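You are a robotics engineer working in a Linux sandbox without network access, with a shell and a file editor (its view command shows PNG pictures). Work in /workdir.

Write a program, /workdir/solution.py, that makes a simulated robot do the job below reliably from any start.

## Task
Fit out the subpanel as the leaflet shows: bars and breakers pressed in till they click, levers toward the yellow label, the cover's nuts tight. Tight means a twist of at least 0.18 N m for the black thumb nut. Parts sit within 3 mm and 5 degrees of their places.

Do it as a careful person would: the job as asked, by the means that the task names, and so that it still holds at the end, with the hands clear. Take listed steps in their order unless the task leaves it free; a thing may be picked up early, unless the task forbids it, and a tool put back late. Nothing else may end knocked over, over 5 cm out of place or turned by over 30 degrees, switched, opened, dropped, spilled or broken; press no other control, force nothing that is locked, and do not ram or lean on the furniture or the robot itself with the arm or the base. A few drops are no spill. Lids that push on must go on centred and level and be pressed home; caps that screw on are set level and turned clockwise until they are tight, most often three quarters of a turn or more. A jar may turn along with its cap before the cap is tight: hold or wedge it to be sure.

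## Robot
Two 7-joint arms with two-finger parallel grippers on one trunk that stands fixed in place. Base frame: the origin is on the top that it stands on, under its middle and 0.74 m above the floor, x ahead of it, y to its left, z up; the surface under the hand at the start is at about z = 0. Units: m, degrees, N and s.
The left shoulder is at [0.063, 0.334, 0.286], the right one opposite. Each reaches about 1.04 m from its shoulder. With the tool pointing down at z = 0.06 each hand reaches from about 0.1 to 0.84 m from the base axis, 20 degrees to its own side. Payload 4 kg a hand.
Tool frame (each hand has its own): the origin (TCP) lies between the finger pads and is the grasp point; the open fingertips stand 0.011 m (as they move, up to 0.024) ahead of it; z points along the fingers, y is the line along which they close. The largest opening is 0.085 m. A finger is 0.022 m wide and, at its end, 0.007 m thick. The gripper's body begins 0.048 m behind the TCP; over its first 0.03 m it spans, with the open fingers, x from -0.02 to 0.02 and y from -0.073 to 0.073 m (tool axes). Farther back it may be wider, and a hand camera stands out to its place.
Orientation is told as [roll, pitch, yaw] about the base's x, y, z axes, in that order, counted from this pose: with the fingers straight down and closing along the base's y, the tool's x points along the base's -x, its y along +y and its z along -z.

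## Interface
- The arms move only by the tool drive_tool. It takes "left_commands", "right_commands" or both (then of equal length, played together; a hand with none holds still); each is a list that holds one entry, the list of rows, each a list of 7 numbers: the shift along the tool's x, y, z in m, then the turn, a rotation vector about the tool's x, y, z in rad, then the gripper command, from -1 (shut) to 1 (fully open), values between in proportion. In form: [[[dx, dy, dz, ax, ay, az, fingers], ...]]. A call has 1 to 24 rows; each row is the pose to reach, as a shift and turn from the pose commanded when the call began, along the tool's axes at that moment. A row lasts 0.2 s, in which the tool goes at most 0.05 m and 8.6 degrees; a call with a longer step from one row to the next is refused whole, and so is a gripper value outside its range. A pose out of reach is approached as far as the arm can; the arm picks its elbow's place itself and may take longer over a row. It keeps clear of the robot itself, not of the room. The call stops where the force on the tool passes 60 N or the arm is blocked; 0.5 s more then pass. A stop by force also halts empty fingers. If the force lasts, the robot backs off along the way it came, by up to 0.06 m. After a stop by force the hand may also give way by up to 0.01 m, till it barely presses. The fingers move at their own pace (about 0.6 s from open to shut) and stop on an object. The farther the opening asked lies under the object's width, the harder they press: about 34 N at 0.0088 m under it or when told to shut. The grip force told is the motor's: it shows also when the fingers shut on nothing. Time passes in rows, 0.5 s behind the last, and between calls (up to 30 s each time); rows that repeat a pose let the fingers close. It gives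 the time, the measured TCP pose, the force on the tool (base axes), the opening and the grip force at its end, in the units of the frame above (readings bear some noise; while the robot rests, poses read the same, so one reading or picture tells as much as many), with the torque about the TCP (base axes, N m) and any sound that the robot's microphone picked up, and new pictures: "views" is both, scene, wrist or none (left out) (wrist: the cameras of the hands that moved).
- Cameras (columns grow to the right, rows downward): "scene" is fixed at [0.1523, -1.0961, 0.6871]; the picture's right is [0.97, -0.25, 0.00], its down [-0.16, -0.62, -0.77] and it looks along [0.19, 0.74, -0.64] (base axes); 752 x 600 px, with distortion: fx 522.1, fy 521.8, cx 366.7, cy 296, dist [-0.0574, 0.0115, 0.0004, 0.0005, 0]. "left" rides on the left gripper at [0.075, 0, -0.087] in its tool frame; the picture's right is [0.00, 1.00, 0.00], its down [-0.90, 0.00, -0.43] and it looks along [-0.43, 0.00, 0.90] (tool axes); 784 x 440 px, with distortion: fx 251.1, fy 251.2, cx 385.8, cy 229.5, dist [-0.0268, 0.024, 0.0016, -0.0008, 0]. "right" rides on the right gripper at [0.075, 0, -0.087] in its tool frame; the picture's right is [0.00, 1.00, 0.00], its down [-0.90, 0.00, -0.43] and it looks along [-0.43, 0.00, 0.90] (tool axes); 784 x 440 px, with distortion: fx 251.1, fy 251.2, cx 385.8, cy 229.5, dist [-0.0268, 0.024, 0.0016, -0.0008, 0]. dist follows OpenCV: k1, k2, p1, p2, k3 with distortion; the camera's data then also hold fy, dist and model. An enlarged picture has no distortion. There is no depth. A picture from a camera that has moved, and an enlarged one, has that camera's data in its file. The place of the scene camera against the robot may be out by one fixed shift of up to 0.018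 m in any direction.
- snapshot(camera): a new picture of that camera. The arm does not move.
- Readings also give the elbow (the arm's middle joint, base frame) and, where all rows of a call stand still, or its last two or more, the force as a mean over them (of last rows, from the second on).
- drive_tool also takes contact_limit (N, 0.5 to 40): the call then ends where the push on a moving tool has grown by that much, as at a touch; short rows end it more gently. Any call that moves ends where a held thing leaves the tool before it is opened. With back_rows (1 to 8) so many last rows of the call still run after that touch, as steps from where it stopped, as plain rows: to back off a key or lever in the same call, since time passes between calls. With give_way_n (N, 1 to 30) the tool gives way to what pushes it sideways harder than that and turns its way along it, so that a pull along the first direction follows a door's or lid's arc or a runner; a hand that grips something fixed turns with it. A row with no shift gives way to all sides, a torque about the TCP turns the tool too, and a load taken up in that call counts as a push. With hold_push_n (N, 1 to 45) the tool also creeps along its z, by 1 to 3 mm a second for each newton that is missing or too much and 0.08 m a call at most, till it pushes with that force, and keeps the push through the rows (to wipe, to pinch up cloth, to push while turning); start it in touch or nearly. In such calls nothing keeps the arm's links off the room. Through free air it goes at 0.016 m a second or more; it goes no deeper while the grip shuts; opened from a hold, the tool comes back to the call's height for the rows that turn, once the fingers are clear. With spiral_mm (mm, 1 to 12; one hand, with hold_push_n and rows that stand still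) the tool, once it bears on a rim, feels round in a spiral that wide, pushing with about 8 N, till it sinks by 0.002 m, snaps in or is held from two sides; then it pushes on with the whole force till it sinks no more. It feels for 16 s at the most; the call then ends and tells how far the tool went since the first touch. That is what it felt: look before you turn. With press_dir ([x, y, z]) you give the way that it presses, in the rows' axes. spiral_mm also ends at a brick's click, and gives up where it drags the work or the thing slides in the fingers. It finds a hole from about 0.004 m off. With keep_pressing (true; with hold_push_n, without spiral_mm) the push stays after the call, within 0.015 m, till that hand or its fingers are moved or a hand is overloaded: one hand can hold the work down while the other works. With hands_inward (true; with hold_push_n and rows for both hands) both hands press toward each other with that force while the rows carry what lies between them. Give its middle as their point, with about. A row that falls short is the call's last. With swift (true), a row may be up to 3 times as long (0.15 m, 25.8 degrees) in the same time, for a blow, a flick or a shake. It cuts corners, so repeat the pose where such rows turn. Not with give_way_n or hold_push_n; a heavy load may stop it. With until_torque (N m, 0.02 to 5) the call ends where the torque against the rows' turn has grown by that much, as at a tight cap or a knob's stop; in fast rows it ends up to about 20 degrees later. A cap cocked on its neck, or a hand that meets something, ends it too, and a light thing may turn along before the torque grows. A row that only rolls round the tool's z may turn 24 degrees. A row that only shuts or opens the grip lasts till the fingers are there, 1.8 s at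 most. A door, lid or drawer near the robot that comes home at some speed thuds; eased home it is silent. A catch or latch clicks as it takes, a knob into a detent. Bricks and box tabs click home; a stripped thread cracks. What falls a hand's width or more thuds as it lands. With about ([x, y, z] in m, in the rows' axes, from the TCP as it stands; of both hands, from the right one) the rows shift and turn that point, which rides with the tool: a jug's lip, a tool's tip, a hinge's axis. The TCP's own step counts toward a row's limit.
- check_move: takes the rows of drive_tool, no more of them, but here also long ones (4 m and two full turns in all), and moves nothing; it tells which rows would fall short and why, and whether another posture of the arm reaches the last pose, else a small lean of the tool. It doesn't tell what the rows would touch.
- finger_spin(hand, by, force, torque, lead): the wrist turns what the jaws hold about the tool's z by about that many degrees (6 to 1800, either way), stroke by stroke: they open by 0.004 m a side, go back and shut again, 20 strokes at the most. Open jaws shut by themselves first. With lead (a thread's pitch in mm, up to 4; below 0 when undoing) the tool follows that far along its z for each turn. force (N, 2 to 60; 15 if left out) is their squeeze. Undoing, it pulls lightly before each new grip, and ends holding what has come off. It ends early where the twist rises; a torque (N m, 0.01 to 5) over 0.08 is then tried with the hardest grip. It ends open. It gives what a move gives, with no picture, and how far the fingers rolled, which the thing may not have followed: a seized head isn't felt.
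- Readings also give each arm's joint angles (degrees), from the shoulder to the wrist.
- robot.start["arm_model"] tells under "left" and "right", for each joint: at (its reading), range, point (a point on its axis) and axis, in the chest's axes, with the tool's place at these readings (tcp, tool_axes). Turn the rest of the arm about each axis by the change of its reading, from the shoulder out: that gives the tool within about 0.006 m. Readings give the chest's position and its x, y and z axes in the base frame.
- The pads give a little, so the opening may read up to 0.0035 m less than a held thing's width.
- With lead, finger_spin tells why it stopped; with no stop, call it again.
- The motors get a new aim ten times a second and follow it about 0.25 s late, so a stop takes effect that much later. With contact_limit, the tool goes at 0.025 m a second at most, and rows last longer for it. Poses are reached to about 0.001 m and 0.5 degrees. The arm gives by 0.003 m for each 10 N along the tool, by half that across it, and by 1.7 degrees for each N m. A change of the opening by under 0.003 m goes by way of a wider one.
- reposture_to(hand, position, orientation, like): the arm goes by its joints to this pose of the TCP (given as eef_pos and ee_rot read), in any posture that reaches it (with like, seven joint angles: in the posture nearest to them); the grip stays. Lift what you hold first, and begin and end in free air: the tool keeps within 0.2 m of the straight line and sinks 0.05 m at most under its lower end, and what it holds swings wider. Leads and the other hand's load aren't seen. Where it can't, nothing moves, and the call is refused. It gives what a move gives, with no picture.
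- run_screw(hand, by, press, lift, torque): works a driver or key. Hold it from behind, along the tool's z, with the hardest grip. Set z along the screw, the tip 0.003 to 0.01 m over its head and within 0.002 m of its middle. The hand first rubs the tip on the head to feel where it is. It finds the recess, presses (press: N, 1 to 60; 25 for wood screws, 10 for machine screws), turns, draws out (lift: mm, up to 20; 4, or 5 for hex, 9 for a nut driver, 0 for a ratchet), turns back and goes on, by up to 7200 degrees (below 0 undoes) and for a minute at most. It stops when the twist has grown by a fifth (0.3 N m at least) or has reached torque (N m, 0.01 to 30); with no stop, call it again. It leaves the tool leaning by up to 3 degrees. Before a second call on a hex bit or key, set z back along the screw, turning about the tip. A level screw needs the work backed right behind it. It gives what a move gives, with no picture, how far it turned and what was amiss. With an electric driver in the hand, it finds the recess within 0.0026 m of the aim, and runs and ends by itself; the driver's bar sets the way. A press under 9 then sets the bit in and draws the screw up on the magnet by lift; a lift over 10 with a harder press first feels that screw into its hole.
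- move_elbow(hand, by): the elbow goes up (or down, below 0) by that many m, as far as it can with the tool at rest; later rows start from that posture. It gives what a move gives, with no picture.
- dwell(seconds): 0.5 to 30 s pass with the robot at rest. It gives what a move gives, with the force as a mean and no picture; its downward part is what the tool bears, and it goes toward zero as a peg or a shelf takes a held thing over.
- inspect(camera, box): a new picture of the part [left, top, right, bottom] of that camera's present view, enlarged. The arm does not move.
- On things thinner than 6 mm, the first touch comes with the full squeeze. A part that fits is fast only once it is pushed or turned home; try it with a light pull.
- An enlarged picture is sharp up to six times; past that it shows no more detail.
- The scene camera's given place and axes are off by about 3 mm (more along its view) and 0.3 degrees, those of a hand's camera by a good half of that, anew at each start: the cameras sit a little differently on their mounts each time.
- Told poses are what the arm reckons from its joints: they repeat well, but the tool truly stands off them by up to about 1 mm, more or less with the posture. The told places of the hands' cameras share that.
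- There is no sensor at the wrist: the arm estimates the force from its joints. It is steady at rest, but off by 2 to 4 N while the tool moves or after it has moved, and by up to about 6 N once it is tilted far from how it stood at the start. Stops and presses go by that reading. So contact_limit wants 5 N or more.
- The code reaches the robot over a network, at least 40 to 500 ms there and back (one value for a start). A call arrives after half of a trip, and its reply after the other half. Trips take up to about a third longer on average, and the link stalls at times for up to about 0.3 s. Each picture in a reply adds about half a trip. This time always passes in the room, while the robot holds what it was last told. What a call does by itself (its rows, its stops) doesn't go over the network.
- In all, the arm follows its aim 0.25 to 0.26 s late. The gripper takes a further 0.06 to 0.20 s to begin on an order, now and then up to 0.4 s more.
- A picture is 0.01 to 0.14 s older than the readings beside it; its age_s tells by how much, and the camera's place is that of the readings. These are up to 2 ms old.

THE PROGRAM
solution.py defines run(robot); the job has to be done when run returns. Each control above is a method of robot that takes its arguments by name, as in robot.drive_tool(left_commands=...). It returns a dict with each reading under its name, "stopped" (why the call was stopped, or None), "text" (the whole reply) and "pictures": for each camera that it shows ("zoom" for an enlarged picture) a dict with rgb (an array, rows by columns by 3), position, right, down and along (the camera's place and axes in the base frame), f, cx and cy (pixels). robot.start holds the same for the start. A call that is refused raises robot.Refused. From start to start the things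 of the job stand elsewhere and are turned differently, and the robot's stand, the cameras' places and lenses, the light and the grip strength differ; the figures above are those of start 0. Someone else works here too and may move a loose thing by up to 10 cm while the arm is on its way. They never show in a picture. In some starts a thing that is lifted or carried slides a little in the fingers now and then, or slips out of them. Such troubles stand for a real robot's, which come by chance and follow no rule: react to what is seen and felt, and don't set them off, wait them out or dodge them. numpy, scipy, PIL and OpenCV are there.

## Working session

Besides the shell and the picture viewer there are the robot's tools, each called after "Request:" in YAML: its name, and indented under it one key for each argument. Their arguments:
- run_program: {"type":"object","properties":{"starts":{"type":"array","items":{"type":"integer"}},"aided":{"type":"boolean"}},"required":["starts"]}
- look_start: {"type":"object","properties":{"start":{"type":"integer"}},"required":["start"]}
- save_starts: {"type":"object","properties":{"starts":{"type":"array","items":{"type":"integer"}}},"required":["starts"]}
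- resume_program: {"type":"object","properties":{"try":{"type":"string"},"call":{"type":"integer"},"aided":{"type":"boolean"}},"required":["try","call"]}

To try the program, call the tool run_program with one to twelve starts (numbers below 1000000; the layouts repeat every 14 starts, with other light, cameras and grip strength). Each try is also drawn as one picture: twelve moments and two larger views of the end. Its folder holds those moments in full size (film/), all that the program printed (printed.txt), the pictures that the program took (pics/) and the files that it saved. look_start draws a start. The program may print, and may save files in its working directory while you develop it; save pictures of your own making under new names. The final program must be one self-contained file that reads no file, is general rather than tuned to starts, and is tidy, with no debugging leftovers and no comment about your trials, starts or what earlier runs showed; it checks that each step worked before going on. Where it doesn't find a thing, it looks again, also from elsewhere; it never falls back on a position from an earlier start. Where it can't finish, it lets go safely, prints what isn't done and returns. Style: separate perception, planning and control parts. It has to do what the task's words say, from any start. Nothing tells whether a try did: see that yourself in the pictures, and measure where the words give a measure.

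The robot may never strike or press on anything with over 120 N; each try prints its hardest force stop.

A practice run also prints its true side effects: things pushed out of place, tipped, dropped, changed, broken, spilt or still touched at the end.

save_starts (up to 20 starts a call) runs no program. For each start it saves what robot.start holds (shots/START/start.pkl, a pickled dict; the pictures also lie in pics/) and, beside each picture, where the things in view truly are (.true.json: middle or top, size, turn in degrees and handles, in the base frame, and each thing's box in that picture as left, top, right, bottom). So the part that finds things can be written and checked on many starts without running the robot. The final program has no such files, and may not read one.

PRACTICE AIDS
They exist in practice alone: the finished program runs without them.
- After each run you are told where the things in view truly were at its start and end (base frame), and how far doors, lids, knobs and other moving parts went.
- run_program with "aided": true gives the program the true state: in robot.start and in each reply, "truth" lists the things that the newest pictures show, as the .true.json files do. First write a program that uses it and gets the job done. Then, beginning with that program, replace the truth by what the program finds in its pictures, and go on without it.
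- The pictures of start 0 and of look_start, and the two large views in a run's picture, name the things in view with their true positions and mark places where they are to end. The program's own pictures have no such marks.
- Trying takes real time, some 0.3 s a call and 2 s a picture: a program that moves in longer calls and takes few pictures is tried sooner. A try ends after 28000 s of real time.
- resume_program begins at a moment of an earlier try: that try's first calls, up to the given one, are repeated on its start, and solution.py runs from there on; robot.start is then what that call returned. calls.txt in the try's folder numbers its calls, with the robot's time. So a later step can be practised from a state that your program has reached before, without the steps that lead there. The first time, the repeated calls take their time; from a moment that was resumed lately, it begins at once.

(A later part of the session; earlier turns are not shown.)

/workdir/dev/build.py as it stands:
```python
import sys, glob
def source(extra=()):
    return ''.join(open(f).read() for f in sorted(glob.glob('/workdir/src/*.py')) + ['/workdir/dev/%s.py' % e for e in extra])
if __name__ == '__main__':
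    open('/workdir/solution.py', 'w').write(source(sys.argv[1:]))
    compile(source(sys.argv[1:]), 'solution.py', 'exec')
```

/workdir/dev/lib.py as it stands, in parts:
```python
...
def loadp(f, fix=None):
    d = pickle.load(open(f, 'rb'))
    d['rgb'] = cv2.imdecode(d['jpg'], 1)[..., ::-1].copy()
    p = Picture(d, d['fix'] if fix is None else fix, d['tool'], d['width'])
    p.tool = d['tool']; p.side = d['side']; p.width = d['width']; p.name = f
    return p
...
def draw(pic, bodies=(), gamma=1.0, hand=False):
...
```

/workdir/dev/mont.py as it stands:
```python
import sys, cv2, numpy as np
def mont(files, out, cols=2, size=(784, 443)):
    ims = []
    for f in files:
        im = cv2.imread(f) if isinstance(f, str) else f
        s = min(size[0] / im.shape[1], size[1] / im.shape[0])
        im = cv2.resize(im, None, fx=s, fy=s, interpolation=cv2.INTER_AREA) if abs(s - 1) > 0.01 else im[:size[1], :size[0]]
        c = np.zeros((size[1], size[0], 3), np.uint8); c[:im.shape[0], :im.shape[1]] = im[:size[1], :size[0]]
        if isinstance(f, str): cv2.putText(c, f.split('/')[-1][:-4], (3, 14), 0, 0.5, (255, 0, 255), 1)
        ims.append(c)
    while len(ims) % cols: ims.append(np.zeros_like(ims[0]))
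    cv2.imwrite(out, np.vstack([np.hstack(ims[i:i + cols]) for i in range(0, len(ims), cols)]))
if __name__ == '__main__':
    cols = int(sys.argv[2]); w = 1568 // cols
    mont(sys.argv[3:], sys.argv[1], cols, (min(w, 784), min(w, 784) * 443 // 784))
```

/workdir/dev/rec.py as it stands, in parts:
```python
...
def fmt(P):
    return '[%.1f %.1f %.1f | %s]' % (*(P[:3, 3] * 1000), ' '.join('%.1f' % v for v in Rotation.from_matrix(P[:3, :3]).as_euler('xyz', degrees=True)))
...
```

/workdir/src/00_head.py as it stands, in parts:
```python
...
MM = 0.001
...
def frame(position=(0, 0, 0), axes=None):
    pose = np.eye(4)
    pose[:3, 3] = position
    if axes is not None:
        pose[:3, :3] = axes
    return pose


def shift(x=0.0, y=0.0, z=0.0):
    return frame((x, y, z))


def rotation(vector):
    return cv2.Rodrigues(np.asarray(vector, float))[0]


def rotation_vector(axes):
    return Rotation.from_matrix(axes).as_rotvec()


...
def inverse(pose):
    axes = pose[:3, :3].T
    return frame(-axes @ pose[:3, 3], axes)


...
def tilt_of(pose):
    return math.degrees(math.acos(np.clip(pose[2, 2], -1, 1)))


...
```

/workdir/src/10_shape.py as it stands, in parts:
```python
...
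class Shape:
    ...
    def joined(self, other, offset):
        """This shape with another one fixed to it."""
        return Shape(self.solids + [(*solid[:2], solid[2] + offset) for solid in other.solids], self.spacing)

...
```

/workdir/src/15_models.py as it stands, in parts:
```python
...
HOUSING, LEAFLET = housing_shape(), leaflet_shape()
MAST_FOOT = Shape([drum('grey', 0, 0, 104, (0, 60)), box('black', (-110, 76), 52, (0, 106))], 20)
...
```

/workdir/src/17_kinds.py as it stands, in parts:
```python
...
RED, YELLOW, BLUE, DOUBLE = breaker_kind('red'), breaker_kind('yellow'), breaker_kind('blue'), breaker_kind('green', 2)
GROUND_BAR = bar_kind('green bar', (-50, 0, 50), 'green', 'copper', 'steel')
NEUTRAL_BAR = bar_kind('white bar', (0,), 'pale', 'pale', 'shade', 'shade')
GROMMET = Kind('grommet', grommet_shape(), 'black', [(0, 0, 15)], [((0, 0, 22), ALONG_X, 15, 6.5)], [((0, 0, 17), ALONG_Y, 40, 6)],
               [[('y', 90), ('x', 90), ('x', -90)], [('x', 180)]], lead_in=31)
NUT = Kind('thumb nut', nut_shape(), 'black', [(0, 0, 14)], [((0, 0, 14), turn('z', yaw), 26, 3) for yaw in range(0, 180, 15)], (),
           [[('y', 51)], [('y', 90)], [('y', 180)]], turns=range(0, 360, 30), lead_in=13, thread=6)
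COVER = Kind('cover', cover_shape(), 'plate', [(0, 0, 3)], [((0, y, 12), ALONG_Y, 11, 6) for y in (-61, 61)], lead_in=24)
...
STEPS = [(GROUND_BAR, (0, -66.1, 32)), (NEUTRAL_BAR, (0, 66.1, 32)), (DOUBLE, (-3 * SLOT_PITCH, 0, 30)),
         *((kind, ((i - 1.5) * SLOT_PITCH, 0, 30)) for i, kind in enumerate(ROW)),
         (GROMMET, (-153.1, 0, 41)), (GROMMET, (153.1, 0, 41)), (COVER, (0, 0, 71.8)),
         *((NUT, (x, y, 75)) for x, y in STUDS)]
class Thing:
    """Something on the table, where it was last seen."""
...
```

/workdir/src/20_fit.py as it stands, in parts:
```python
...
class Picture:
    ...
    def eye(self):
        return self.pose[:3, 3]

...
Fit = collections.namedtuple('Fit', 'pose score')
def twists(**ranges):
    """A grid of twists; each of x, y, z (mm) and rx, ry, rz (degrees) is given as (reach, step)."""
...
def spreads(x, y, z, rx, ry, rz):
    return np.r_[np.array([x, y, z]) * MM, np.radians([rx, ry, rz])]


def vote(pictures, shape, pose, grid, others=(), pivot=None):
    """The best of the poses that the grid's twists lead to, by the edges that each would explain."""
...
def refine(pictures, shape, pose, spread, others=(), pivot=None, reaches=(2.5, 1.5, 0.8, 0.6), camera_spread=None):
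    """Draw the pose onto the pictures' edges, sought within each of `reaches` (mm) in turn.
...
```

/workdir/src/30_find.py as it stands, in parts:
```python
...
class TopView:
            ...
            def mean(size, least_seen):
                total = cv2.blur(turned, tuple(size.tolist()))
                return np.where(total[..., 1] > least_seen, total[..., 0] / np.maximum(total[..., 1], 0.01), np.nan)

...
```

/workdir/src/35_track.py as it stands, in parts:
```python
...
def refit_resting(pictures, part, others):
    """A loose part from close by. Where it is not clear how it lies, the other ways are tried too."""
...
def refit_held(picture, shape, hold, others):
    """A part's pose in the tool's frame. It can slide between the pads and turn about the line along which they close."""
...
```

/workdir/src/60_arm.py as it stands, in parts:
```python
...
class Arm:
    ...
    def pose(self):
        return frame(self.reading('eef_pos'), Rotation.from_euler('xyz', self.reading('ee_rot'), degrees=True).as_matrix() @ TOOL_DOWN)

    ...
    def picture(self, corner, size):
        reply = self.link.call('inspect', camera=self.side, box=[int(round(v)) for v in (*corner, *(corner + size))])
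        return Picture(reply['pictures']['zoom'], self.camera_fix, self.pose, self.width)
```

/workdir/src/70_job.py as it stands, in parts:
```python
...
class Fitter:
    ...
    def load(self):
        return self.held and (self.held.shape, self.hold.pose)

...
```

View /tmp/a.png

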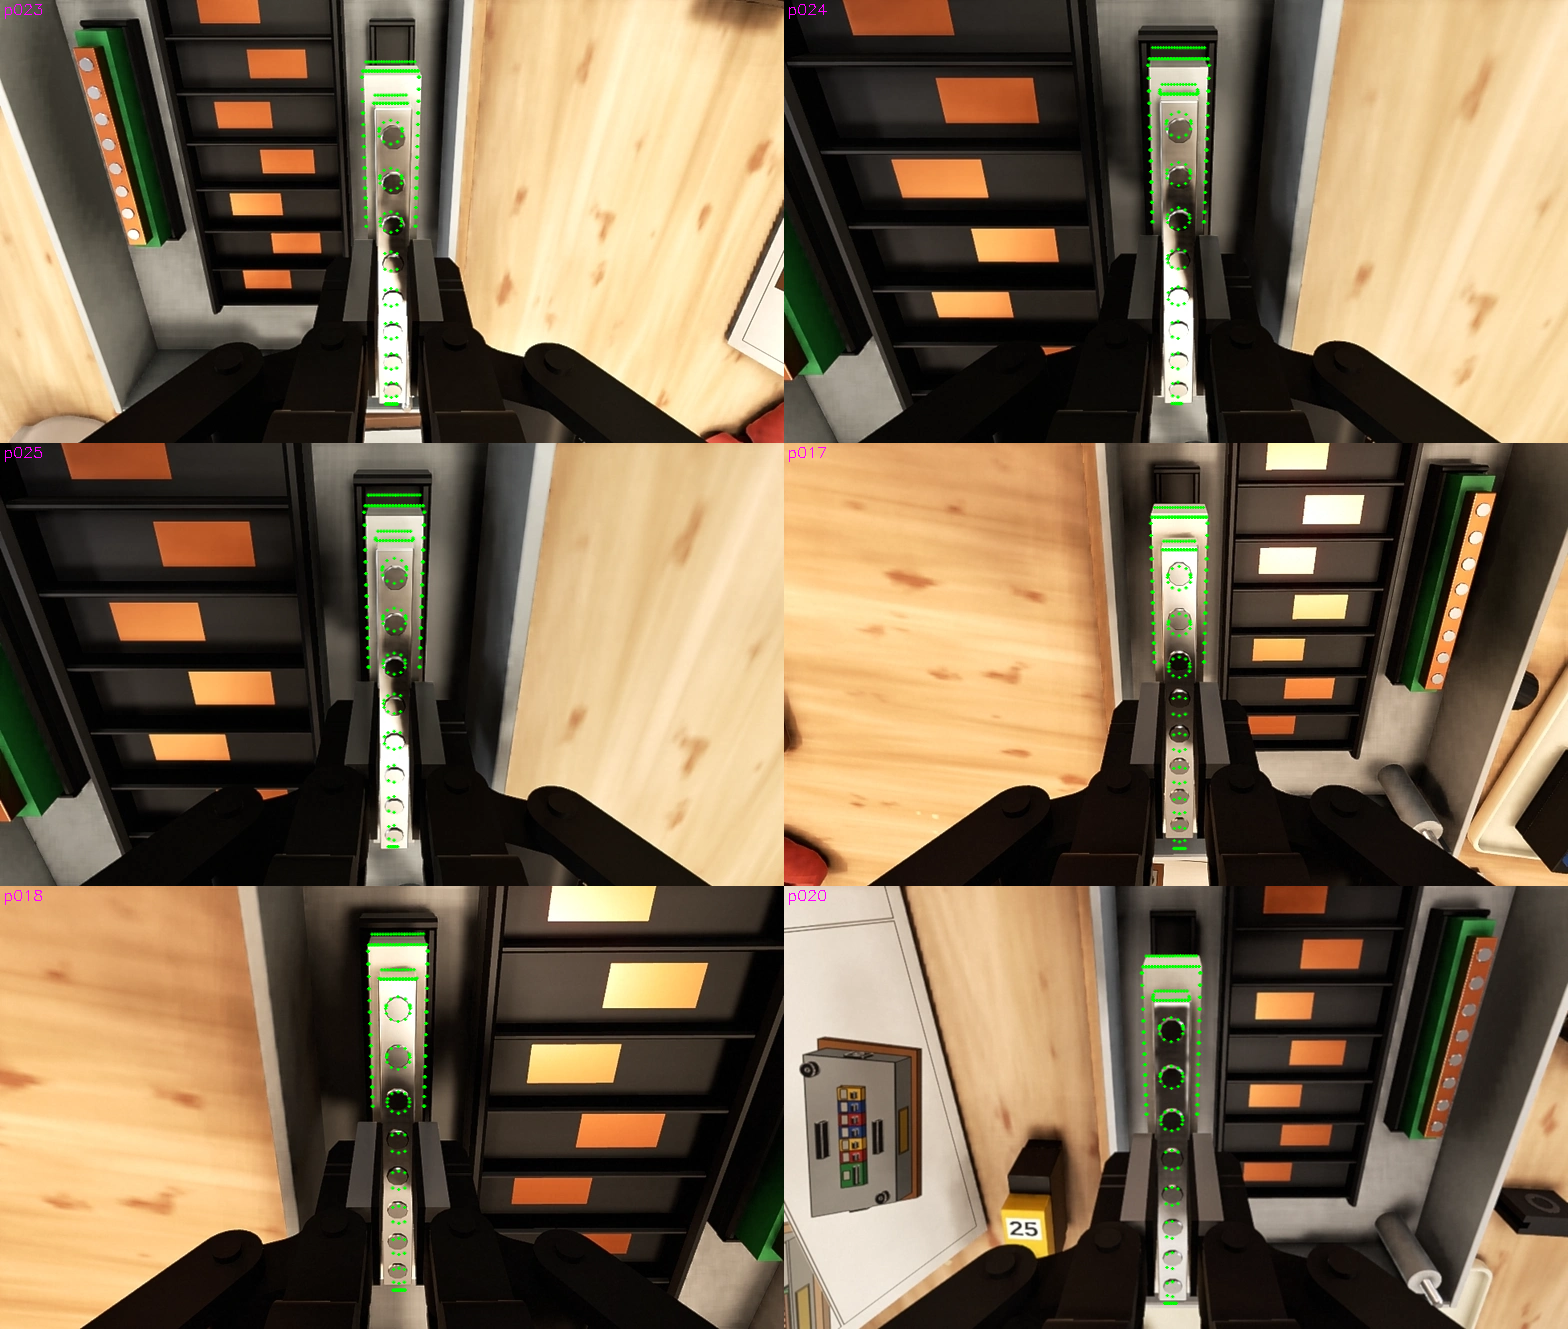

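```bash
cd /workdir/dev; cat > held.py <<'E'
from lib import *
KINDS = dict(RED=RED, YELLOW=YELLOW, BLUE=BLUE, DOUBLE=DOUBLE, GROUND_BAR=GROUND_BAR, NEUTRAL_BAR=NEUTRAL_BAR, GROMMET=GROMMET, NUT=NUT, COVER=COVER)
def housing_at(done):
    s = HOUSING
    for k, o in STEPS[:done]: s = s.joined(k.shape, np.array(o) * MM)
    return s
def bodies_of(st):
    return [(housing_at(st['done']), st['housing']), (LEAFLET, st['leaflet']), (MAST_FOOT, np.eye(4))] + [(KINDS[k].shape, p) for k, p in st['parts']]
def carries(pattern):
    for d in sorted(glob.glob('/workdir/runs/' + pattern)):
        group = []
        for f in sorted(glob.glob(d + '/p*.pkl')):
            st = pickle.load(open(f, 'rb')).get('state')
            if st and st.get('held'):
                p = loadp(f); p.state = st; group.append(p)
            elif group:
                yield d.split('/')[-1], KINDS[group[0].state['held'][0]], group; group = []
def short(T): return '%5.1f %5.1f %5.1f' % (T[0, 3] / MM, T[2, 3] / MM, np.degrees(rotation_vector(T[:3, :3])[1]))
if __name__ == '__main__':
  for pat in sys.argv[1:]:
    for name, kind, pics in carries(pat):
        h0 = pics[0].state['hold'][0]
        for p in pics:
            others, tool, shape = bodies_of(p.state), p.tool, kind.shape
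            a = refine([p], shape, tool @ h0, spreads(0.7, 0.7, 0.4, 0.5, 0.8, 0.8), others, tool)
            b = refine([p], shape, vote([p], shape, tool @ h0, twists(x=(10, 1), z=(9, 1.5), ry=(15, 1.5)), others, tool).pose, spreads(2, 0.7, 2, 0.5, 4, 1), others, tool)
            print(name[:3], name[9:], p.name[-7:-4], '%-14s' % kind.name, '| %s %.2f' % (short(inverse(tool) @ a.pose @ inverse(h0)), a.score), '| %s %.2f' % (short(inverse(tool) @ b.pose @ inverse(h0)), b.score))
E
OMP_NUM_THREADS=1 python3 held.py '017*' '022*' '023*'
```

```text
017 3 012 green bar      |   0.8   0.4   0.2 0.81 |   0.7   1.3   0.0 0.82
017 3 013 green bar      |   0.8   0.3   0.3 0.85 |   0.9   0.8  -0.0 0.85
017 3 017 white bar      |  -0.7   0.3   1.0 0.71 |   2.0  -2.6   1.6 0.71
017 3 018 white bar      |  -0.9   0.4   1.3 0.95 |  -0.9   0.5   1.3 0.95
017 3 022 green breaker  |   0.0   0.3  -0.5 0.86 |  -0.1   0.6  -0.4 0.90
017 3 023 green breaker  |   0.0   0.4  -0.4 0.86 |  -0.5   1.1   0.8 0.92
017 3 027 red breaker    |   0.2   0.5  -0.8 0.85 |  -0.2   1.2  -0.7 0.94
017 3 028 red breaker    |   0.1   0.3   0.0 0.76 |  -1.2   2.4   0.5 0.93
017 3 032 yellow breaker |   1.1   0.3  -0.1 0.92 |   1.2   0.3  -0.5 0.91
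017 3 033 yellow breaker |   1.1   0.3  -0.1 0.91 |   1.2   0.3  -0.2 0.91
017 3 037 blue breaker   |   0.7   0.6  -0.3 0.85 |   0.4   1.1  -0.2 0.86
017 3 038 blue breaker   |   0.5   0.4   0.1 0.65 |   0.0   1.2  -0.1 0.74
017 3 042 red breaker    |   0.1  -0.2   0.1 0.93 |   0.2  -0.3   0.1 0.93
017 3 048 red breaker    |   0.1   0.5  -0.2 0.91 |  -0.1   0.9  -0.1 0.93
017 3 049 red breaker    |   0.4   0.4  -0.0 0.71 |  -0.0   1.1   0.1 0.82
017 3 053 blue breaker   |  -0.4  -0.2  -0.0 0.89 |  -0.2  -0.5  -0.2 0.86
017 3 056 blue breaker   |   0.2   0.1  -0.4 0.89 |   0.1   0.4  -0.5 0.90
017 3 057 blue breaker   |  -0.0   0.0  -0.2 0.89 |   0.1  -0.1  -0.7 0.87
017 3 061 yellow breaker |   0.2   0.4  -0.3 0.90 |  -0.2   1.1  -0.5 0.92
017 3 062 yellow breaker |  -0.1   0.4  -0.2 0.91 |  -0.6   1.1   0.3 0.94
017 3 066 grommet        |   0.1   0.1   0.1 0.72 |  -6.9   6.1   8.9 0.94
017 3 067 grommet        |   0.1   0.1   0.1 0.75 |  -4.4   5.9   4.1 0.86
017 3 068 grommet        |   0.2   0.1   0.2 0.73 |  -2.1   5.8  -0.0 0.87
017 3 072 grommet        |  -0.3  -0.0  -0.3 0.92 |  -3.9   2.2   5.6 0.89
017 3 075 grommet        |  -0.3  -0.0  -0.1 0.82 |  -2.4   5.2  -0.0 0.93
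017 3 076 grommet        |  -0.3   0.0  -0.2 0.59 |  -3.1   5.3   1.0 0.89
017 3 080 cover          |  -0.1  -0.0  -0.0 0.72 |  -0.7   1.3   0.5 0.71
017 3 081 cover          |   0.2   0.1   0.2 0.69 |  -0.3   1.5   0.7 0.66
017 3 085 thumb nut      |   0.3  -0.1   0.1 0.87 |   2.1  -0.4  -3.8 0.87
017 3 086 thumb nut      |   0.4  -0.0   0.1 0.87 |   4.8  -0.6  -9.2 0.87
022 49 012 green bar      |  -0.2  -0.0   0.2 0.75 |  -0.3   0.0   0.4 0.76
022 49 013 green bar      |  -0.2  -0.1   0.3 0.86 |  -2.1   3.3  -1.9 0.70
022 49 017 white bar      |  -0.2  -0.8   0.6 0.92 |   2.4  -4.5   1.8 0.72
022 49 018 white bar      |  -0.2  -0.8   0.8 0.92 |  -0.2  -1.5   1.3 0.90
022 49 022 green breaker  |  -0.9  -0.3  -0.5 0.80 |  -0.8  -0.5  -0.7 0.77
022 49 025 green breaker  |   0.6   0.6  -0.7 0.80 |   0.3   1.3  -0.7 0.81
022 49 026 green breaker  |   0.6   0.6  -0.6 0.81 |   0.5   1.0  -1.0 0.79
023 44 012 green bar      |  -0.4  -0.0   0.3 0.80 |  -0.6   0.3   0.7 0.78
023 44 013 green bar      |  -0.4  -0.2   0.3 0.83 |  -2.3   3.6  -2.4 0.72
023 44 017 white bar      |   0.5   0.5   1.0 0.75 |   2.7  -0.2   1.7 0.72
023 44 018 white bar      |   0.4   0.4   0.5 0.75 |  -0.3   2.8   1.4 0.93
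023 44 022 green breaker  |  -0.4  -0.2   0.3 0.90 |  -0.4  -0.2   0.3 0.89
023 44 025 green breaker  |  -0.3   0.3  -0.5 0.77 |  -0.6   0.9  -0.4 0.85
023 44 026 green breaker  |  -0.4   0.3  -0.0 0.91 |  -0.8   0.8   0.5 0.91
023 46 012 green bar      |  -0.1  -0.3   0.2 0.66 |  -2.6   3.7  -1.9 0.62
023 46 013 green bar      |  -0.1  -0.3   0.2 0.78 |  -2.8   3.5  -1.4 0.62
023 46 020 white bar      |   0.2   0.3   0.2 0.61 |  -0.9   4.3   2.6 0.46
023 46 023 white bar      |   0.1   0.1   1.1 0.87 |   2.9  -2.3   1.1 0.69
023 46 024 white bar      |   0.1  -0.0   1.0 0.83 |   0.8  -1.9  -0.0 0.79
023 46 028 green breaker  |   0.3  -0.0  -0.4 0.76 |   0.3  -0.0  -0.4 0.76
023 46 029 green breaker  |   0.5   0.2   0.7 0.89 |   0.5   0.3   0.9 0.89
023 48 012 green bar      |   0.2  -0.3  -0.3 0.70 |   0.8  -3.3   1.1 0.71
023 48 015 green bar      |   1.2   0.1   0.4 0.79 |   1.4   0.1   0.3 0.79
023 48 016 green bar      |  -0.4  -0.0  -0.8 0.54 |  -1.1   3.6  -0.8 0.63
023 48 020 white bar      |   0.2   0.3   1.1 0.77 |   1.1  -3.8  11.0 0.58
023 48 021 white bar      |  -0.4  -0.0   1.4 0.92 |  -0.4  -0.4   1.7 0.91
023 48 025 green breaker  |   1.0   0.6  -0.9 0.86 |   1.0   0.9  -1.1 0.92
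023 48 026 green breaker  |   0.8   0.6  -0.5 0.86 |   0.7   0.8  -0.8 0.88
023 54 012 green bar      |   0.1   0.0   0.3 0.92 |  -0.3   0.1   0.7 0.91
023 54 015 green bar      |   0.4  -0.1   0.3 0.78 |   0.1   0.3   0.9 0.76
023 54 016 green bar      |   0.5   0.0   0.5 0.71 |  -2.7   4.9  -0.9 0.58
023 54 020 white bar      |  -0.6   0.2   1.2 0.56 |   2.5  -3.2   2.0 0.61
023 54 021 white bar      |  -0.2   0.3   1.0 0.90 |   1.2  -4.0  10.9 0.56
023 54 028 green breaker  |   0.4   0.1  -0.4 0.93 |   0.6   0.1  -0.6 0.92
023 54 029 green breaker  |   0.4   0.1  -0.3 0.85 |   0.5   0.0  -0.7 0.85
023 55 012 green bar      |   1.3  -0.0   0.0 0.89 |   1.6  -0.9   0.1 0.92
023 55 015 green bar      |  -0.2  -0.0   0.2 0.79 |  -0.5   0.3   0.6 0.77
023 55 016 green bar      |  -0.3  -0.1   0.3 0.82 |  -3.7   6.2  -3.2 0.59
023 55 023 white bar      |   1.4  -0.4  -0.5 0.59 |   1.2  -2.6   1.6 0.73
023 55 024 white bar      |  -1.0   0.3   0.7 0.93 |  -1.1   0.6   0.6 0.92
023 55 025 white bar      |  -1.0   0.2   0.2 0.86 |   3.9  -8.0  -9.1 0.71
023 55 029 green breaker  |   0.8   0.5  -0.5 0.88 |   0.9   0.7  -0.6 0.88
023 55 030 green breaker  |   0.7   0.5  -0.4 0.81 |   0.3   1.0   0.0 0.85
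```

```bash
cd /workdir/dev; python3 - <<E
from held import *
ims=[]
for ns,true in (((64,65),None),((73,74),None)):
    pics=[P('017',n) for n in ns]; st=pickle.load(open(pics[0].name,'rb'))['state']
    g=min([p for k,p in st['parts'] if k=='GROMMET'], key=lambda p: np.linalg.norm(p[:2,3]-pics[0].tool[:2,3]))
    others=[b for b in bodies_of(st) if b[1] is not g]
    part=Thing(GROMMET.shape,g,GROMMET)
    for k in (1,2):
        f=refit_resting(pics[:k],part,others); print(fmt(f.pose),round(f.score,2)); part.pose=f.pose
        ims.append(draw(pics[k-1],[(GROMMET.shape,f.pose)],0.5))
    for z in (-0.5,3.5):
        p=part.pose.copy(); p[2,3]=z*MM
        f=refine(pics,GROMMET.shape,p,spreads(3,3,.1,.1,.1,3),others); print('  z',z,fmt(f.pose),round(f.score,2))
    ims[-1]=ims[-1]
for n in (66,68):
    p=P('017',n); st=pickle.load(open(p.name,'rb'))['state']
    ims.append(draw(p,[(GROMMET.shape,p.tool@st['hold'][0])],0.5))
cv2.imwrite('/tmp/a.png', np.vstack([np.hstack(ims[i:i+2]) for i in (0,2,4)]))
E
grep -A22 "== grommet ('left'" ../runs/017_start3/printed.txt | cut -c1-170 | head -16;  grep -A16 "== grommet ('right', '.194" ../runs/017_start3/printed.txt | cut -c1-170 | tail -10
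```

```text
[42.6 602.6 0.1 | -0.01 0.01 67.99] 0.92
[43.0 602.6 -1.4 | -0.00 0.02 67.67] 0.92
  z -0.5 [42.7 602.7 -0.5 | -0.00 0.02 67.63] 0.89
  z 3.5 [41.3 603.2 3.5 | -0.00 0.01 67.76] 0.77
[195.2 144.8 -0.6 | 0.00 -0.00 179.84] 0.94
[195.1 144.8 -0.7 | 0.00 -0.02 179.86] 0.95
  z -0.5 [195.1 144.8 -0.5 | 0.01 -0.03 179.86] 0.94
  z 3.5 [195.1 145.7 3.5 | 0.00 -0.02 179.87] 0.83
 621 c338 == grommet ('left', '[43.8 602.5 1.4 | 0.0 0.0 68.5]', 'seat', 'hold 0 cost 12') 
 630 c342    resting p64 [41.5 602.9 2.0 | 0.0 0.0 68.3] d [-0.5 2.3 0.6 | 0.0 0.0 -0.3] 0.74 
 637 c345    resting p65 [40.5 603.6 5.0 | -0.0 0.0 67.6] d [0.3 1.1 3.0 | -0.0 0.0 -0.6] 0.82 
 647 c351    picked w 15.1 (15.0) off [0.3 0.0 0.5 | 0.0 0.0 0.0] 
 654 c355    held p66 [0.1 0.0 0.0 | 0.0 0.1 -0.1] 0.75 
 654 c355    housing p66 [0.2 0.4 -0.7 | -0.0 0.0 -0.0] 0.77 
 660 c360    held p67 [0.0 -0.1 0.0 | 0.1 0.1 -0.0] 0.75 
 660 c360    housing p67 [-0.2 0.2 0.2 | -0.0 -0.0 0.0] 0.69 
 669 c364      drive_tool 8 stopped: stopped in row 22 (left hand): the force on the tool changed by as muc | heard: None | F [0.9, -1.4, 2.1] z 86.9 w 15.1 
 671 c365      drive_tool 16 stopped: stopped in row 6 (left hand): the force on the tool changed by as much | heard: None | F [2.8, -1.1, 1.8] z 87.0 w 15.1 
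 671 c365    press False at [0.1 2.2 4.5 | 0.4 0.1 0.4] 
 673 c367    held p68 [3.5 0.1 3.0 | -0.0 -7.6 0.1] 0.79 
 673 c367    housing p68 [-0.1 -0.0 -0.1 | -0.0 -0.0 -0.0] 0.73 
 680 c371      drive_tool 8 stopped: stopped in row 15 (left hand): the force on the tool changed by as muc | heard: None | F [0.5, 1.1, 0.3] z 99.8 w 15.1 
 683 c372      drive_tool 16 stopped: stopped in row 15 (left hand): the force on the tool changed by as muc | heard: None | F [3.0, -1.8, 0.8] z 86.1 w 15.1 
 683 c372    press True at [0.1 3.3 1.3 | 0.5 0.0 -0.1] 
 768 c417    housing p76 [-0.1 0.3 0.6 | 0.0 0.0 -0.1] 0.74 
 775 c419      drive_tool 8 stopped: stopped in row 24 (right hand): the force on the tool changed by as mu | heard: None | F [3.7, 1.6, 1.4] z 86.6 w 15.1 
 777 c420      drive_tool 16 stopped: stopped in row 8 (right hand): the force on the tool changed by as muc | heard: None | F [3.6, -0.4, 2.9] z 86.4 w 15.1 
 777 c420    press True at [-0.7 -1.9 0.5 | -0.2 0.1 -0.2] 
 780 c423    housing p77 [0.3 0.1 -0.2 | 0.0 -0.0 0.1] 0.85 
 780 c423    in seat p77 [-0.5 -0.5 0.1 | 0.4 -0.1 -0.1] 
 780 c423 == cover ('right', '[286.6 -212.2 0.2 | -0.1 0.0 1.8]', 'seat', 'hold 0 cost 10') 
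 785 c426    resting p78 [286.6 -210.6 3.3 | -0.1 0.0 1.6] d [0.1 1.6 3.1 | 0.0 0.0 -0.2] 0.84 
 792 c429    resting p79 [286.7 -210.7 3.2 | -0.0 0.1 1.6] d [0.0 -0.1 -0.1 | 0.0 0.0 -0.0] 0.85 
 800 c433    picked w 11.9 (11.0) off [0.2 0.0 0.2 | 0.0 0.0 0.0] 
```

View /tmp/a.png

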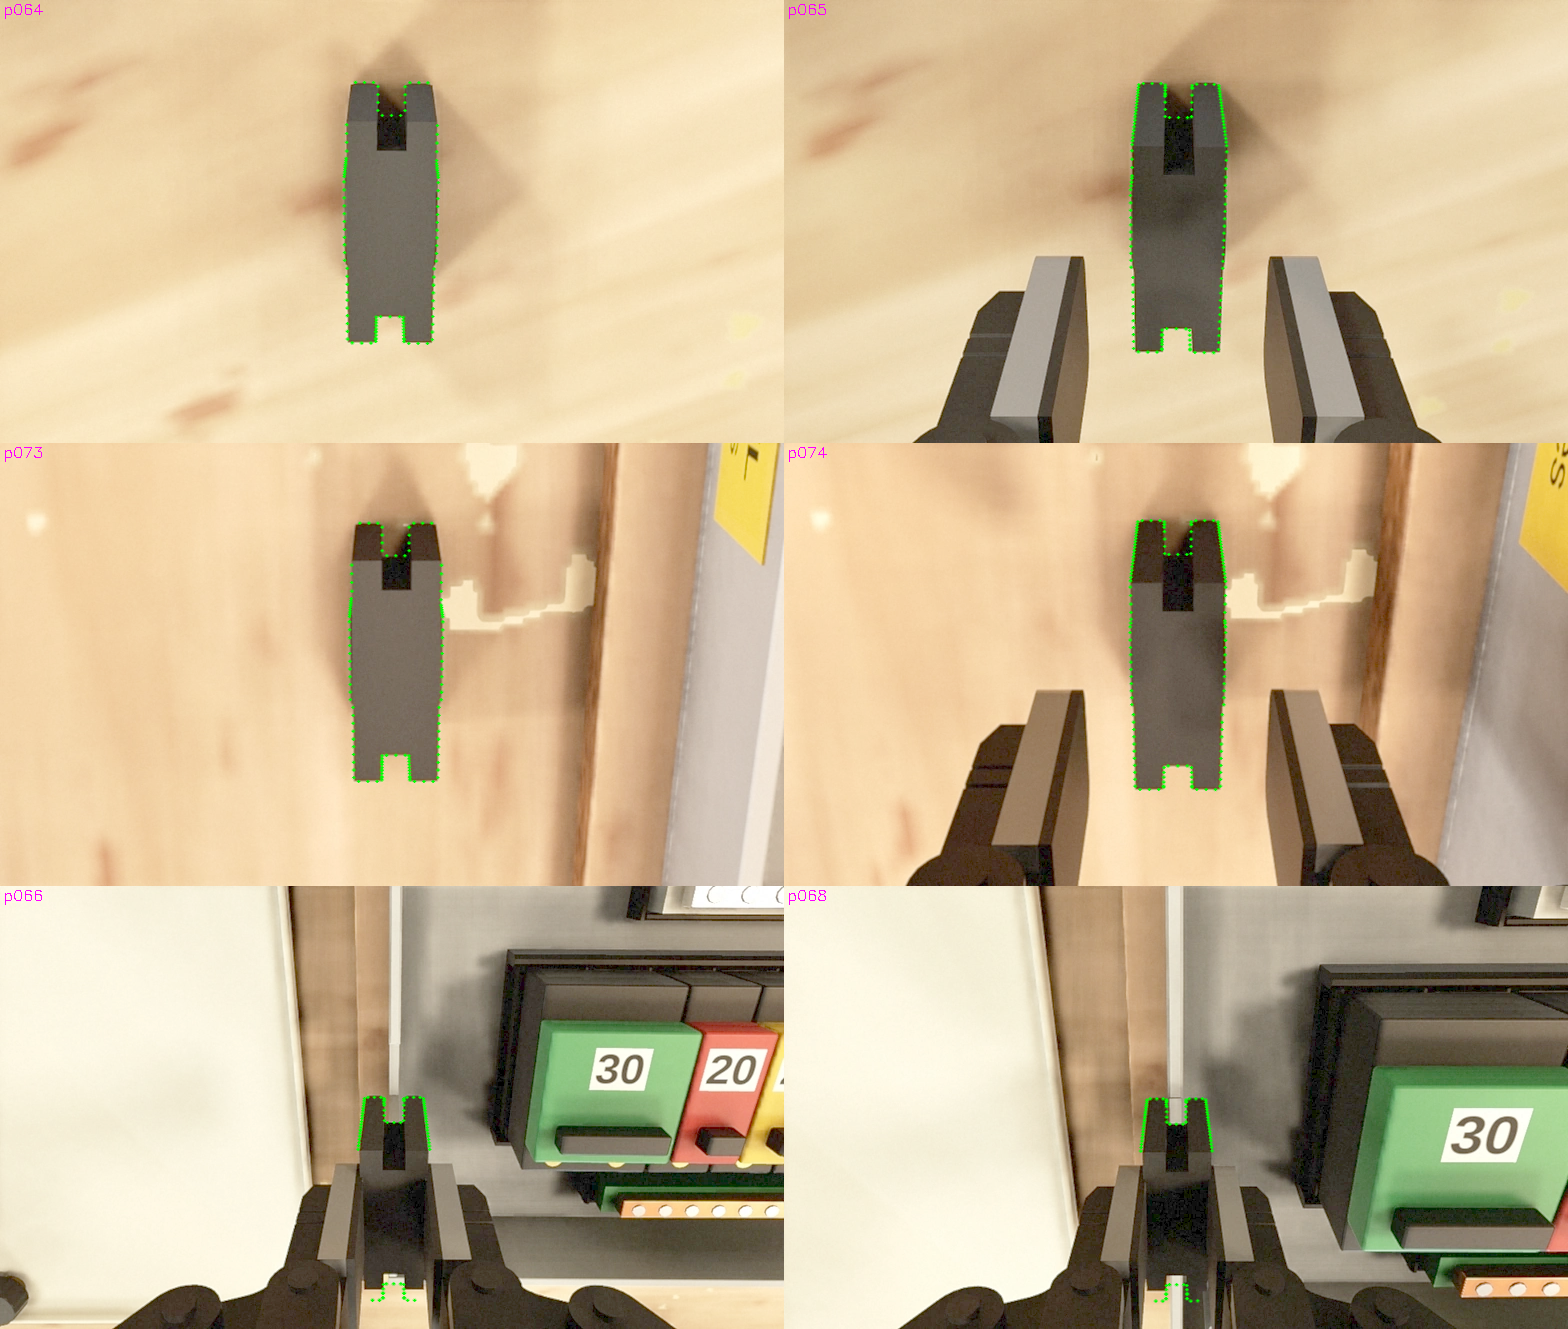

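```bash
cd /workdir/dev; cat > held2.py <<'E'
from held import *
def old(picture, shape, holds, others): return refit_held(picture, shape, holds[-1], others)
def new(picture, shape, holds, others, bonus=0.07):
    tool = picture.tool
    fits = [refine([picture], shape, tool @ hold, spreads(0.7, 0.7, 0.4, 0.5, 0.8, 0.8), others, tool) for hold in holds]
    slid = []
    for sunk in (0, 2.5, 5, 7.5):
        guess = vote([picture], shape, tool @ shift(z=sunk * MM) @ holds[0], twists(x=(7, 0.5), ry=(12, 1)), others, tool)
        slid.append(refine([picture], shape, guess.pose, spreads(1, 0.7, 1, 0.5, 2, 1), others, tool, reaches=(1.5, 1, 0.7, 0.6)))
    def merit(f):
        d = inverse(tool) @ f.pose @ inverse(holds[0])
        return f.score - 0.012 * math.hypot(np.linalg.norm(d[[0, 2], 3]) / MM, np.degrees(rotation_vector(d[:3, :3])[1]) / 2) - 0.03 * max(0, -d[2, 3] / MM - 1)
    fit = max(fits + slid, key=merit)
    return Fit(inverse(tool) @ fit.pose, fit.score)
if __name__ == '__main__':
  rng = np.random.default_rng(0); res = {}
  for pat in sys.argv[1:]:
    for name, kind, pics in carries(pat):
        if len(pics) < 2: continue
        h0 = pics[0].state['hold'][0]; p = pics[1]
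        true = new(p, kind.shape, [h0], bodies_of(p.state)).pose
        line = '%s %-14s true %s' % (name[9:], kind.name, short(true @ inverse(h0)))
        for k in range(3):
            tw = np.array([rng.uniform(-3, 3) * MM, 0, rng.uniform(1, 6) * MM, 0, np.radians(rng.uniform(-5, 5)), 0]) * (k > 0)
            prior = inverse(frame(tw[:3], rotation(tw[3:]))) @ true if k else h0
            line += ' ||'
            for f in (old, new):
                holds = [prior]; t0 = time.time()
                for p in pics[:2]: holds = [prior, f(p, kind.shape, holds, bodies_of(p.state)).pose]
                e = inverse(true) @ holds[-1]; err = (abs(np.linalg.norm(e[:2, 3])) / MM, e[2, 3] / MM, tilt_of(e))
                res.setdefault((f.__name__, k > 0), []).append(err + (time.time() - t0,))
                line += ' %4.1f %4.1f %4.1f |' % err
        print(line, flush=True)
  for k, v in res.items(): v = np.abs(v); print(k, v.mean(0).round(2), (v[:, 0] > 1).mean().round(2))
E
(OMP_NUM_THREADS=1 python3 held2.py '017*' '022*' > /tmp/ma.txt &); OMP_NUM_THREADS=1 python3 held2.py '023*'; sleep 3; cat /tmp/ma.txt
```

```text
44 green bar      true  -0.4  -0.2   0.3 ||  0.1  0.0  0.1 |  0.0  0.0  0.0 | ||  3.9 -3.8  3.3 |  0.2  0.8  0.1 | ||  0.0 -0.1  0.2 |  0.2  0.6  0.1 |
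44 white bar      true  -0.3   2.8   1.4 ||  0.0 -0.1  0.0 |  0.0  0.0  0.0 | ||  0.1 -0.1  0.1 |  0.2 -0.3  0.2 | ||  0.1 -0.1  0.1 |  0.1  0.1  0.1 |
44 green breaker  true  -0.8   0.7   0.8 ||  0.7 -0.1  0.7 |  0.0  0.0  0.0 | ||  0.7 -0.1  0.8 |  0.5  0.2  0.6 | ||  0.7 -0.1  0.7 |  0.2 -0.0  0.1 |
46 green bar      true   0.0  -0.6   0.3 ||  0.1 -0.1  0.0 |  0.0  0.0  0.0 | ||  4.1 -4.1  1.4 |  0.1  0.2  0.0 | ||  3.9 -3.7  1.1 |  0.2  0.4  0.1 |
46 white bar      true   0.1  -0.0   1.0 ||  0.2 -0.0  0.3 |  0.0  0.0  0.0 | ||  0.3  3.4  1.1 |  0.0 -0.3  0.2 | ||  0.2  2.1  0.7 |  0.2  0.1  0.3 |
46 green breaker  true   0.5   0.2   0.7 ||  0.3  0.0  0.3 |  0.0  0.0  0.0 | ||  0.4 -0.1  0.3 |  0.3 -0.0  0.3 | ||  0.4 -0.1  0.4 |  0.3 -0.0  0.3 |
48 green bar      true   1.3   0.1   0.4 ||  0.1  0.0  0.0 |  0.1  0.1  0.1 | ||  0.1  0.0  0.0 |  0.2  0.9  0.1 | ||  0.1  0.1  0.0 |  0.2  1.0  0.5 |
48 white bar      true  -0.4   0.2   1.4 ||  0.1  0.1  0.1 |  0.0  0.0  0.0 | ||  0.7  5.4  1.1 |  0.1  0.1  0.1 | ||  0.3  3.6  1.1 |  0.0 -0.0  0.1 |
48 green breaker  true   0.3   1.3   0.1 ||  0.6  0.6  1.1 |  0.5  0.4  0.8 | ||  0.7  0.5  1.1 |  0.5  0.4  0.8 | ||  0.7  0.5  1.1 |  0.5  0.3  0.7 |
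54 green bar      true   0.3   0.4   1.0 ||  0.1  0.5  0.5 |  0.0  0.0  0.0 | ||  0.1  0.8  0.5 |  0.0 -0.2  0.2 | ||  0.1  0.7  0.5 |  0.2  0.3  0.1 |
54 white bar      true  -0.2   0.5   1.0 ||  0.1  0.2  0.2 |  0.0  0.0  0.0 | ||  3.4  3.0  0.6 |  0.1  0.1  0.1 | ||  9.0  5.9 10.3 |  0.1  0.1  0.1 |
54 green breaker  true  -0.2   0.9   0.8 ||  0.8  0.8  1.3 |  0.0  0.0  0.0 | ||  0.8  0.8  1.3 |  0.1 -0.0  0.1 | ||  0.8  0.8  1.4 |  0.1 -0.0  0.1 |
55 green bar      true  -0.3  -0.1   0.3 ||  0.1  0.0  0.1 |  0.1  0.0  0.1 | ||  0.0 -0.1  0.2 |  0.2  0.8  0.1 | ||  0.0 -0.1  0.2 |  0.2  0.4  0.4 |
55 white bar      true  -1.0   0.3   0.7 ||  3.1  2.9  0.9 |  0.0  0.0  0.0 | ||  0.1  3.2  1.6 |  0.0 -0.1  0.1 | ||  0.9  1.2  1.3 |  0.0 -0.1  0.1 |
55 green breaker  true   0.0   1.4   0.6 ||  0.7  0.8  1.3 |  0.0  0.0  0.0 | ||  0.7  0.7  1.3 |  0.1  0.0  0.1 | ||  0.8  0.7  1.3 |  0.1 -0.0  0.1 |
('old', False) [0.46 0.42 0.47 0.23] 0.07
('new', False) [0.05 0.03 0.07 0.54] 0.0
('old', True) [1.12 1.54 1.18 0.22] 0.17
('new', True) [0.17 0.27 0.22 0.54] 0.0
3 green bar      true   0.9   0.8  -0.0 ||  0.1  0.2  0.1 |  0.1  0.2  0.1 | ||  0.1 -0.3  0.1 |  0.1  0.4  0.1 | ||  0.1 -0.2  0.1 |  0.1  0.3  0.1 |
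3 white bar      true  -0.9   0.4   1.3 ||  0.0 -0.1  0.0 |  0.0  0.0  0.0 | ||  0.0 -0.0  0.1 |  0.0 -0.0  0.1 | ||  3.2  2.9  0.7 |  0.3  0.4  0.4 |
3 green breaker  true  -0.6   1.3   1.0 ||  1.0  0.8  1.5 |  0.0  0.0  0.0 | ||  1.0  0.7  1.5 |  0.0  0.1  0.0 | ||  1.0  0.7  1.4 |  0.4  0.1  0.5 |
3 red breaker    true  -1.2   2.4   0.6 ||  0.5  1.0  1.3 |  0.5  0.8  1.1 | ||  0.5  1.0  1.2 |  0.2  0.3  0.4 | ||  0.5  1.0  1.3 |  0.5  0.6  1.0 |
3 yellow breaker true   0.0   1.6   1.2 ||  0.4  1.3  1.4 |  0.0  0.0  0.0 | ||  0.5  1.3  1.6 |  0.5  1.4  1.5 | ||  0.5  1.2  1.4 |  0.3  0.9  1.0 |
3 blue breaker   true  -0.6   1.9   0.8 ||  0.4  1.1  1.1 |  0.0  0.0  0.0 | ||  0.4  0.8  1.0 |  2.6  1.9  5.3 | ||  0.5  0.8  1.0 |  0.4  0.6  0.8 |
3 red breaker    true  -0.5   1.7   0.8 ||  0.3  0.5  0.6 |  0.0  0.0  0.0 | ||  0.4  0.7  0.8 |  0.0  0.2  0.1 | ||  0.4  0.7  0.8 |  0.5  0.4  0.8 |
3 blue breaker   true  -0.0   0.0  -0.2 ||  0.3 -0.1  0.3 |  0.0  0.0  0.0 | ||  0.3 -0.3  0.2 |  0.5  0.3  0.8 | ||  0.3 -0.2  0.3 |  0.2 -0.5  0.5 |
3 yellow breaker true  -1.0   1.6   0.9 ||  0.4  1.0  1.2 |  0.4  0.4  0.7 | ||  0.6  0.6  1.1 |  0.4  0.3  0.7 | ||  0.6  0.6  1.1 |  0.2  0.6  0.6 |
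3 grommet        true  -2.4   5.5   0.8 ||  1.4 -0.0  8.1 |  0.0  0.0  0.0 | ||  0.4 -0.6  4.1 |  0.2 -0.3  0.1 | ||  0.5 -0.4  1.0 |  0.2 -0.7  3.6 |
3 grommet        true  -0.6   5.0  -3.6 ||  0.6 -0.2  3.6 |  0.0  0.0  0.0 | ||  0.8 -0.4  4.9 |  1.0 -0.0  5.1 | ||  0.9 -0.3  4.9 |  0.5  0.4  1.6 |
3 cover          true   0.2   0.1   0.2 ||  0.0  0.0  0.1 |  0.0  0.0  0.0 | ||  0.1 -0.5  0.3 |  0.0 -0.0  0.0 | ||  0.0 -0.2  0.1 |  0.1  0.1  0.2 |
3 thumb nut      true   0.4  -0.0   0.1 ||  0.1  0.1  0.0 |  0.0  0.0  0.0 | ||  0.5  0.6  0.1 |  2.3  1.9  3.8 | ||  2.3  1.4 14.3 |  0.2  0.8  2.3 |
49 green bar      true  -0.2  -0.1   0.3 ||  0.0 -0.0  0.1 |  0.0  0.0  0.0 | ||  3.6 -3.3  2.9 |  0.1  0.4  0.1 | ||  0.0 -0.0  0.1 |  0.1  0.1  0.1 |
```

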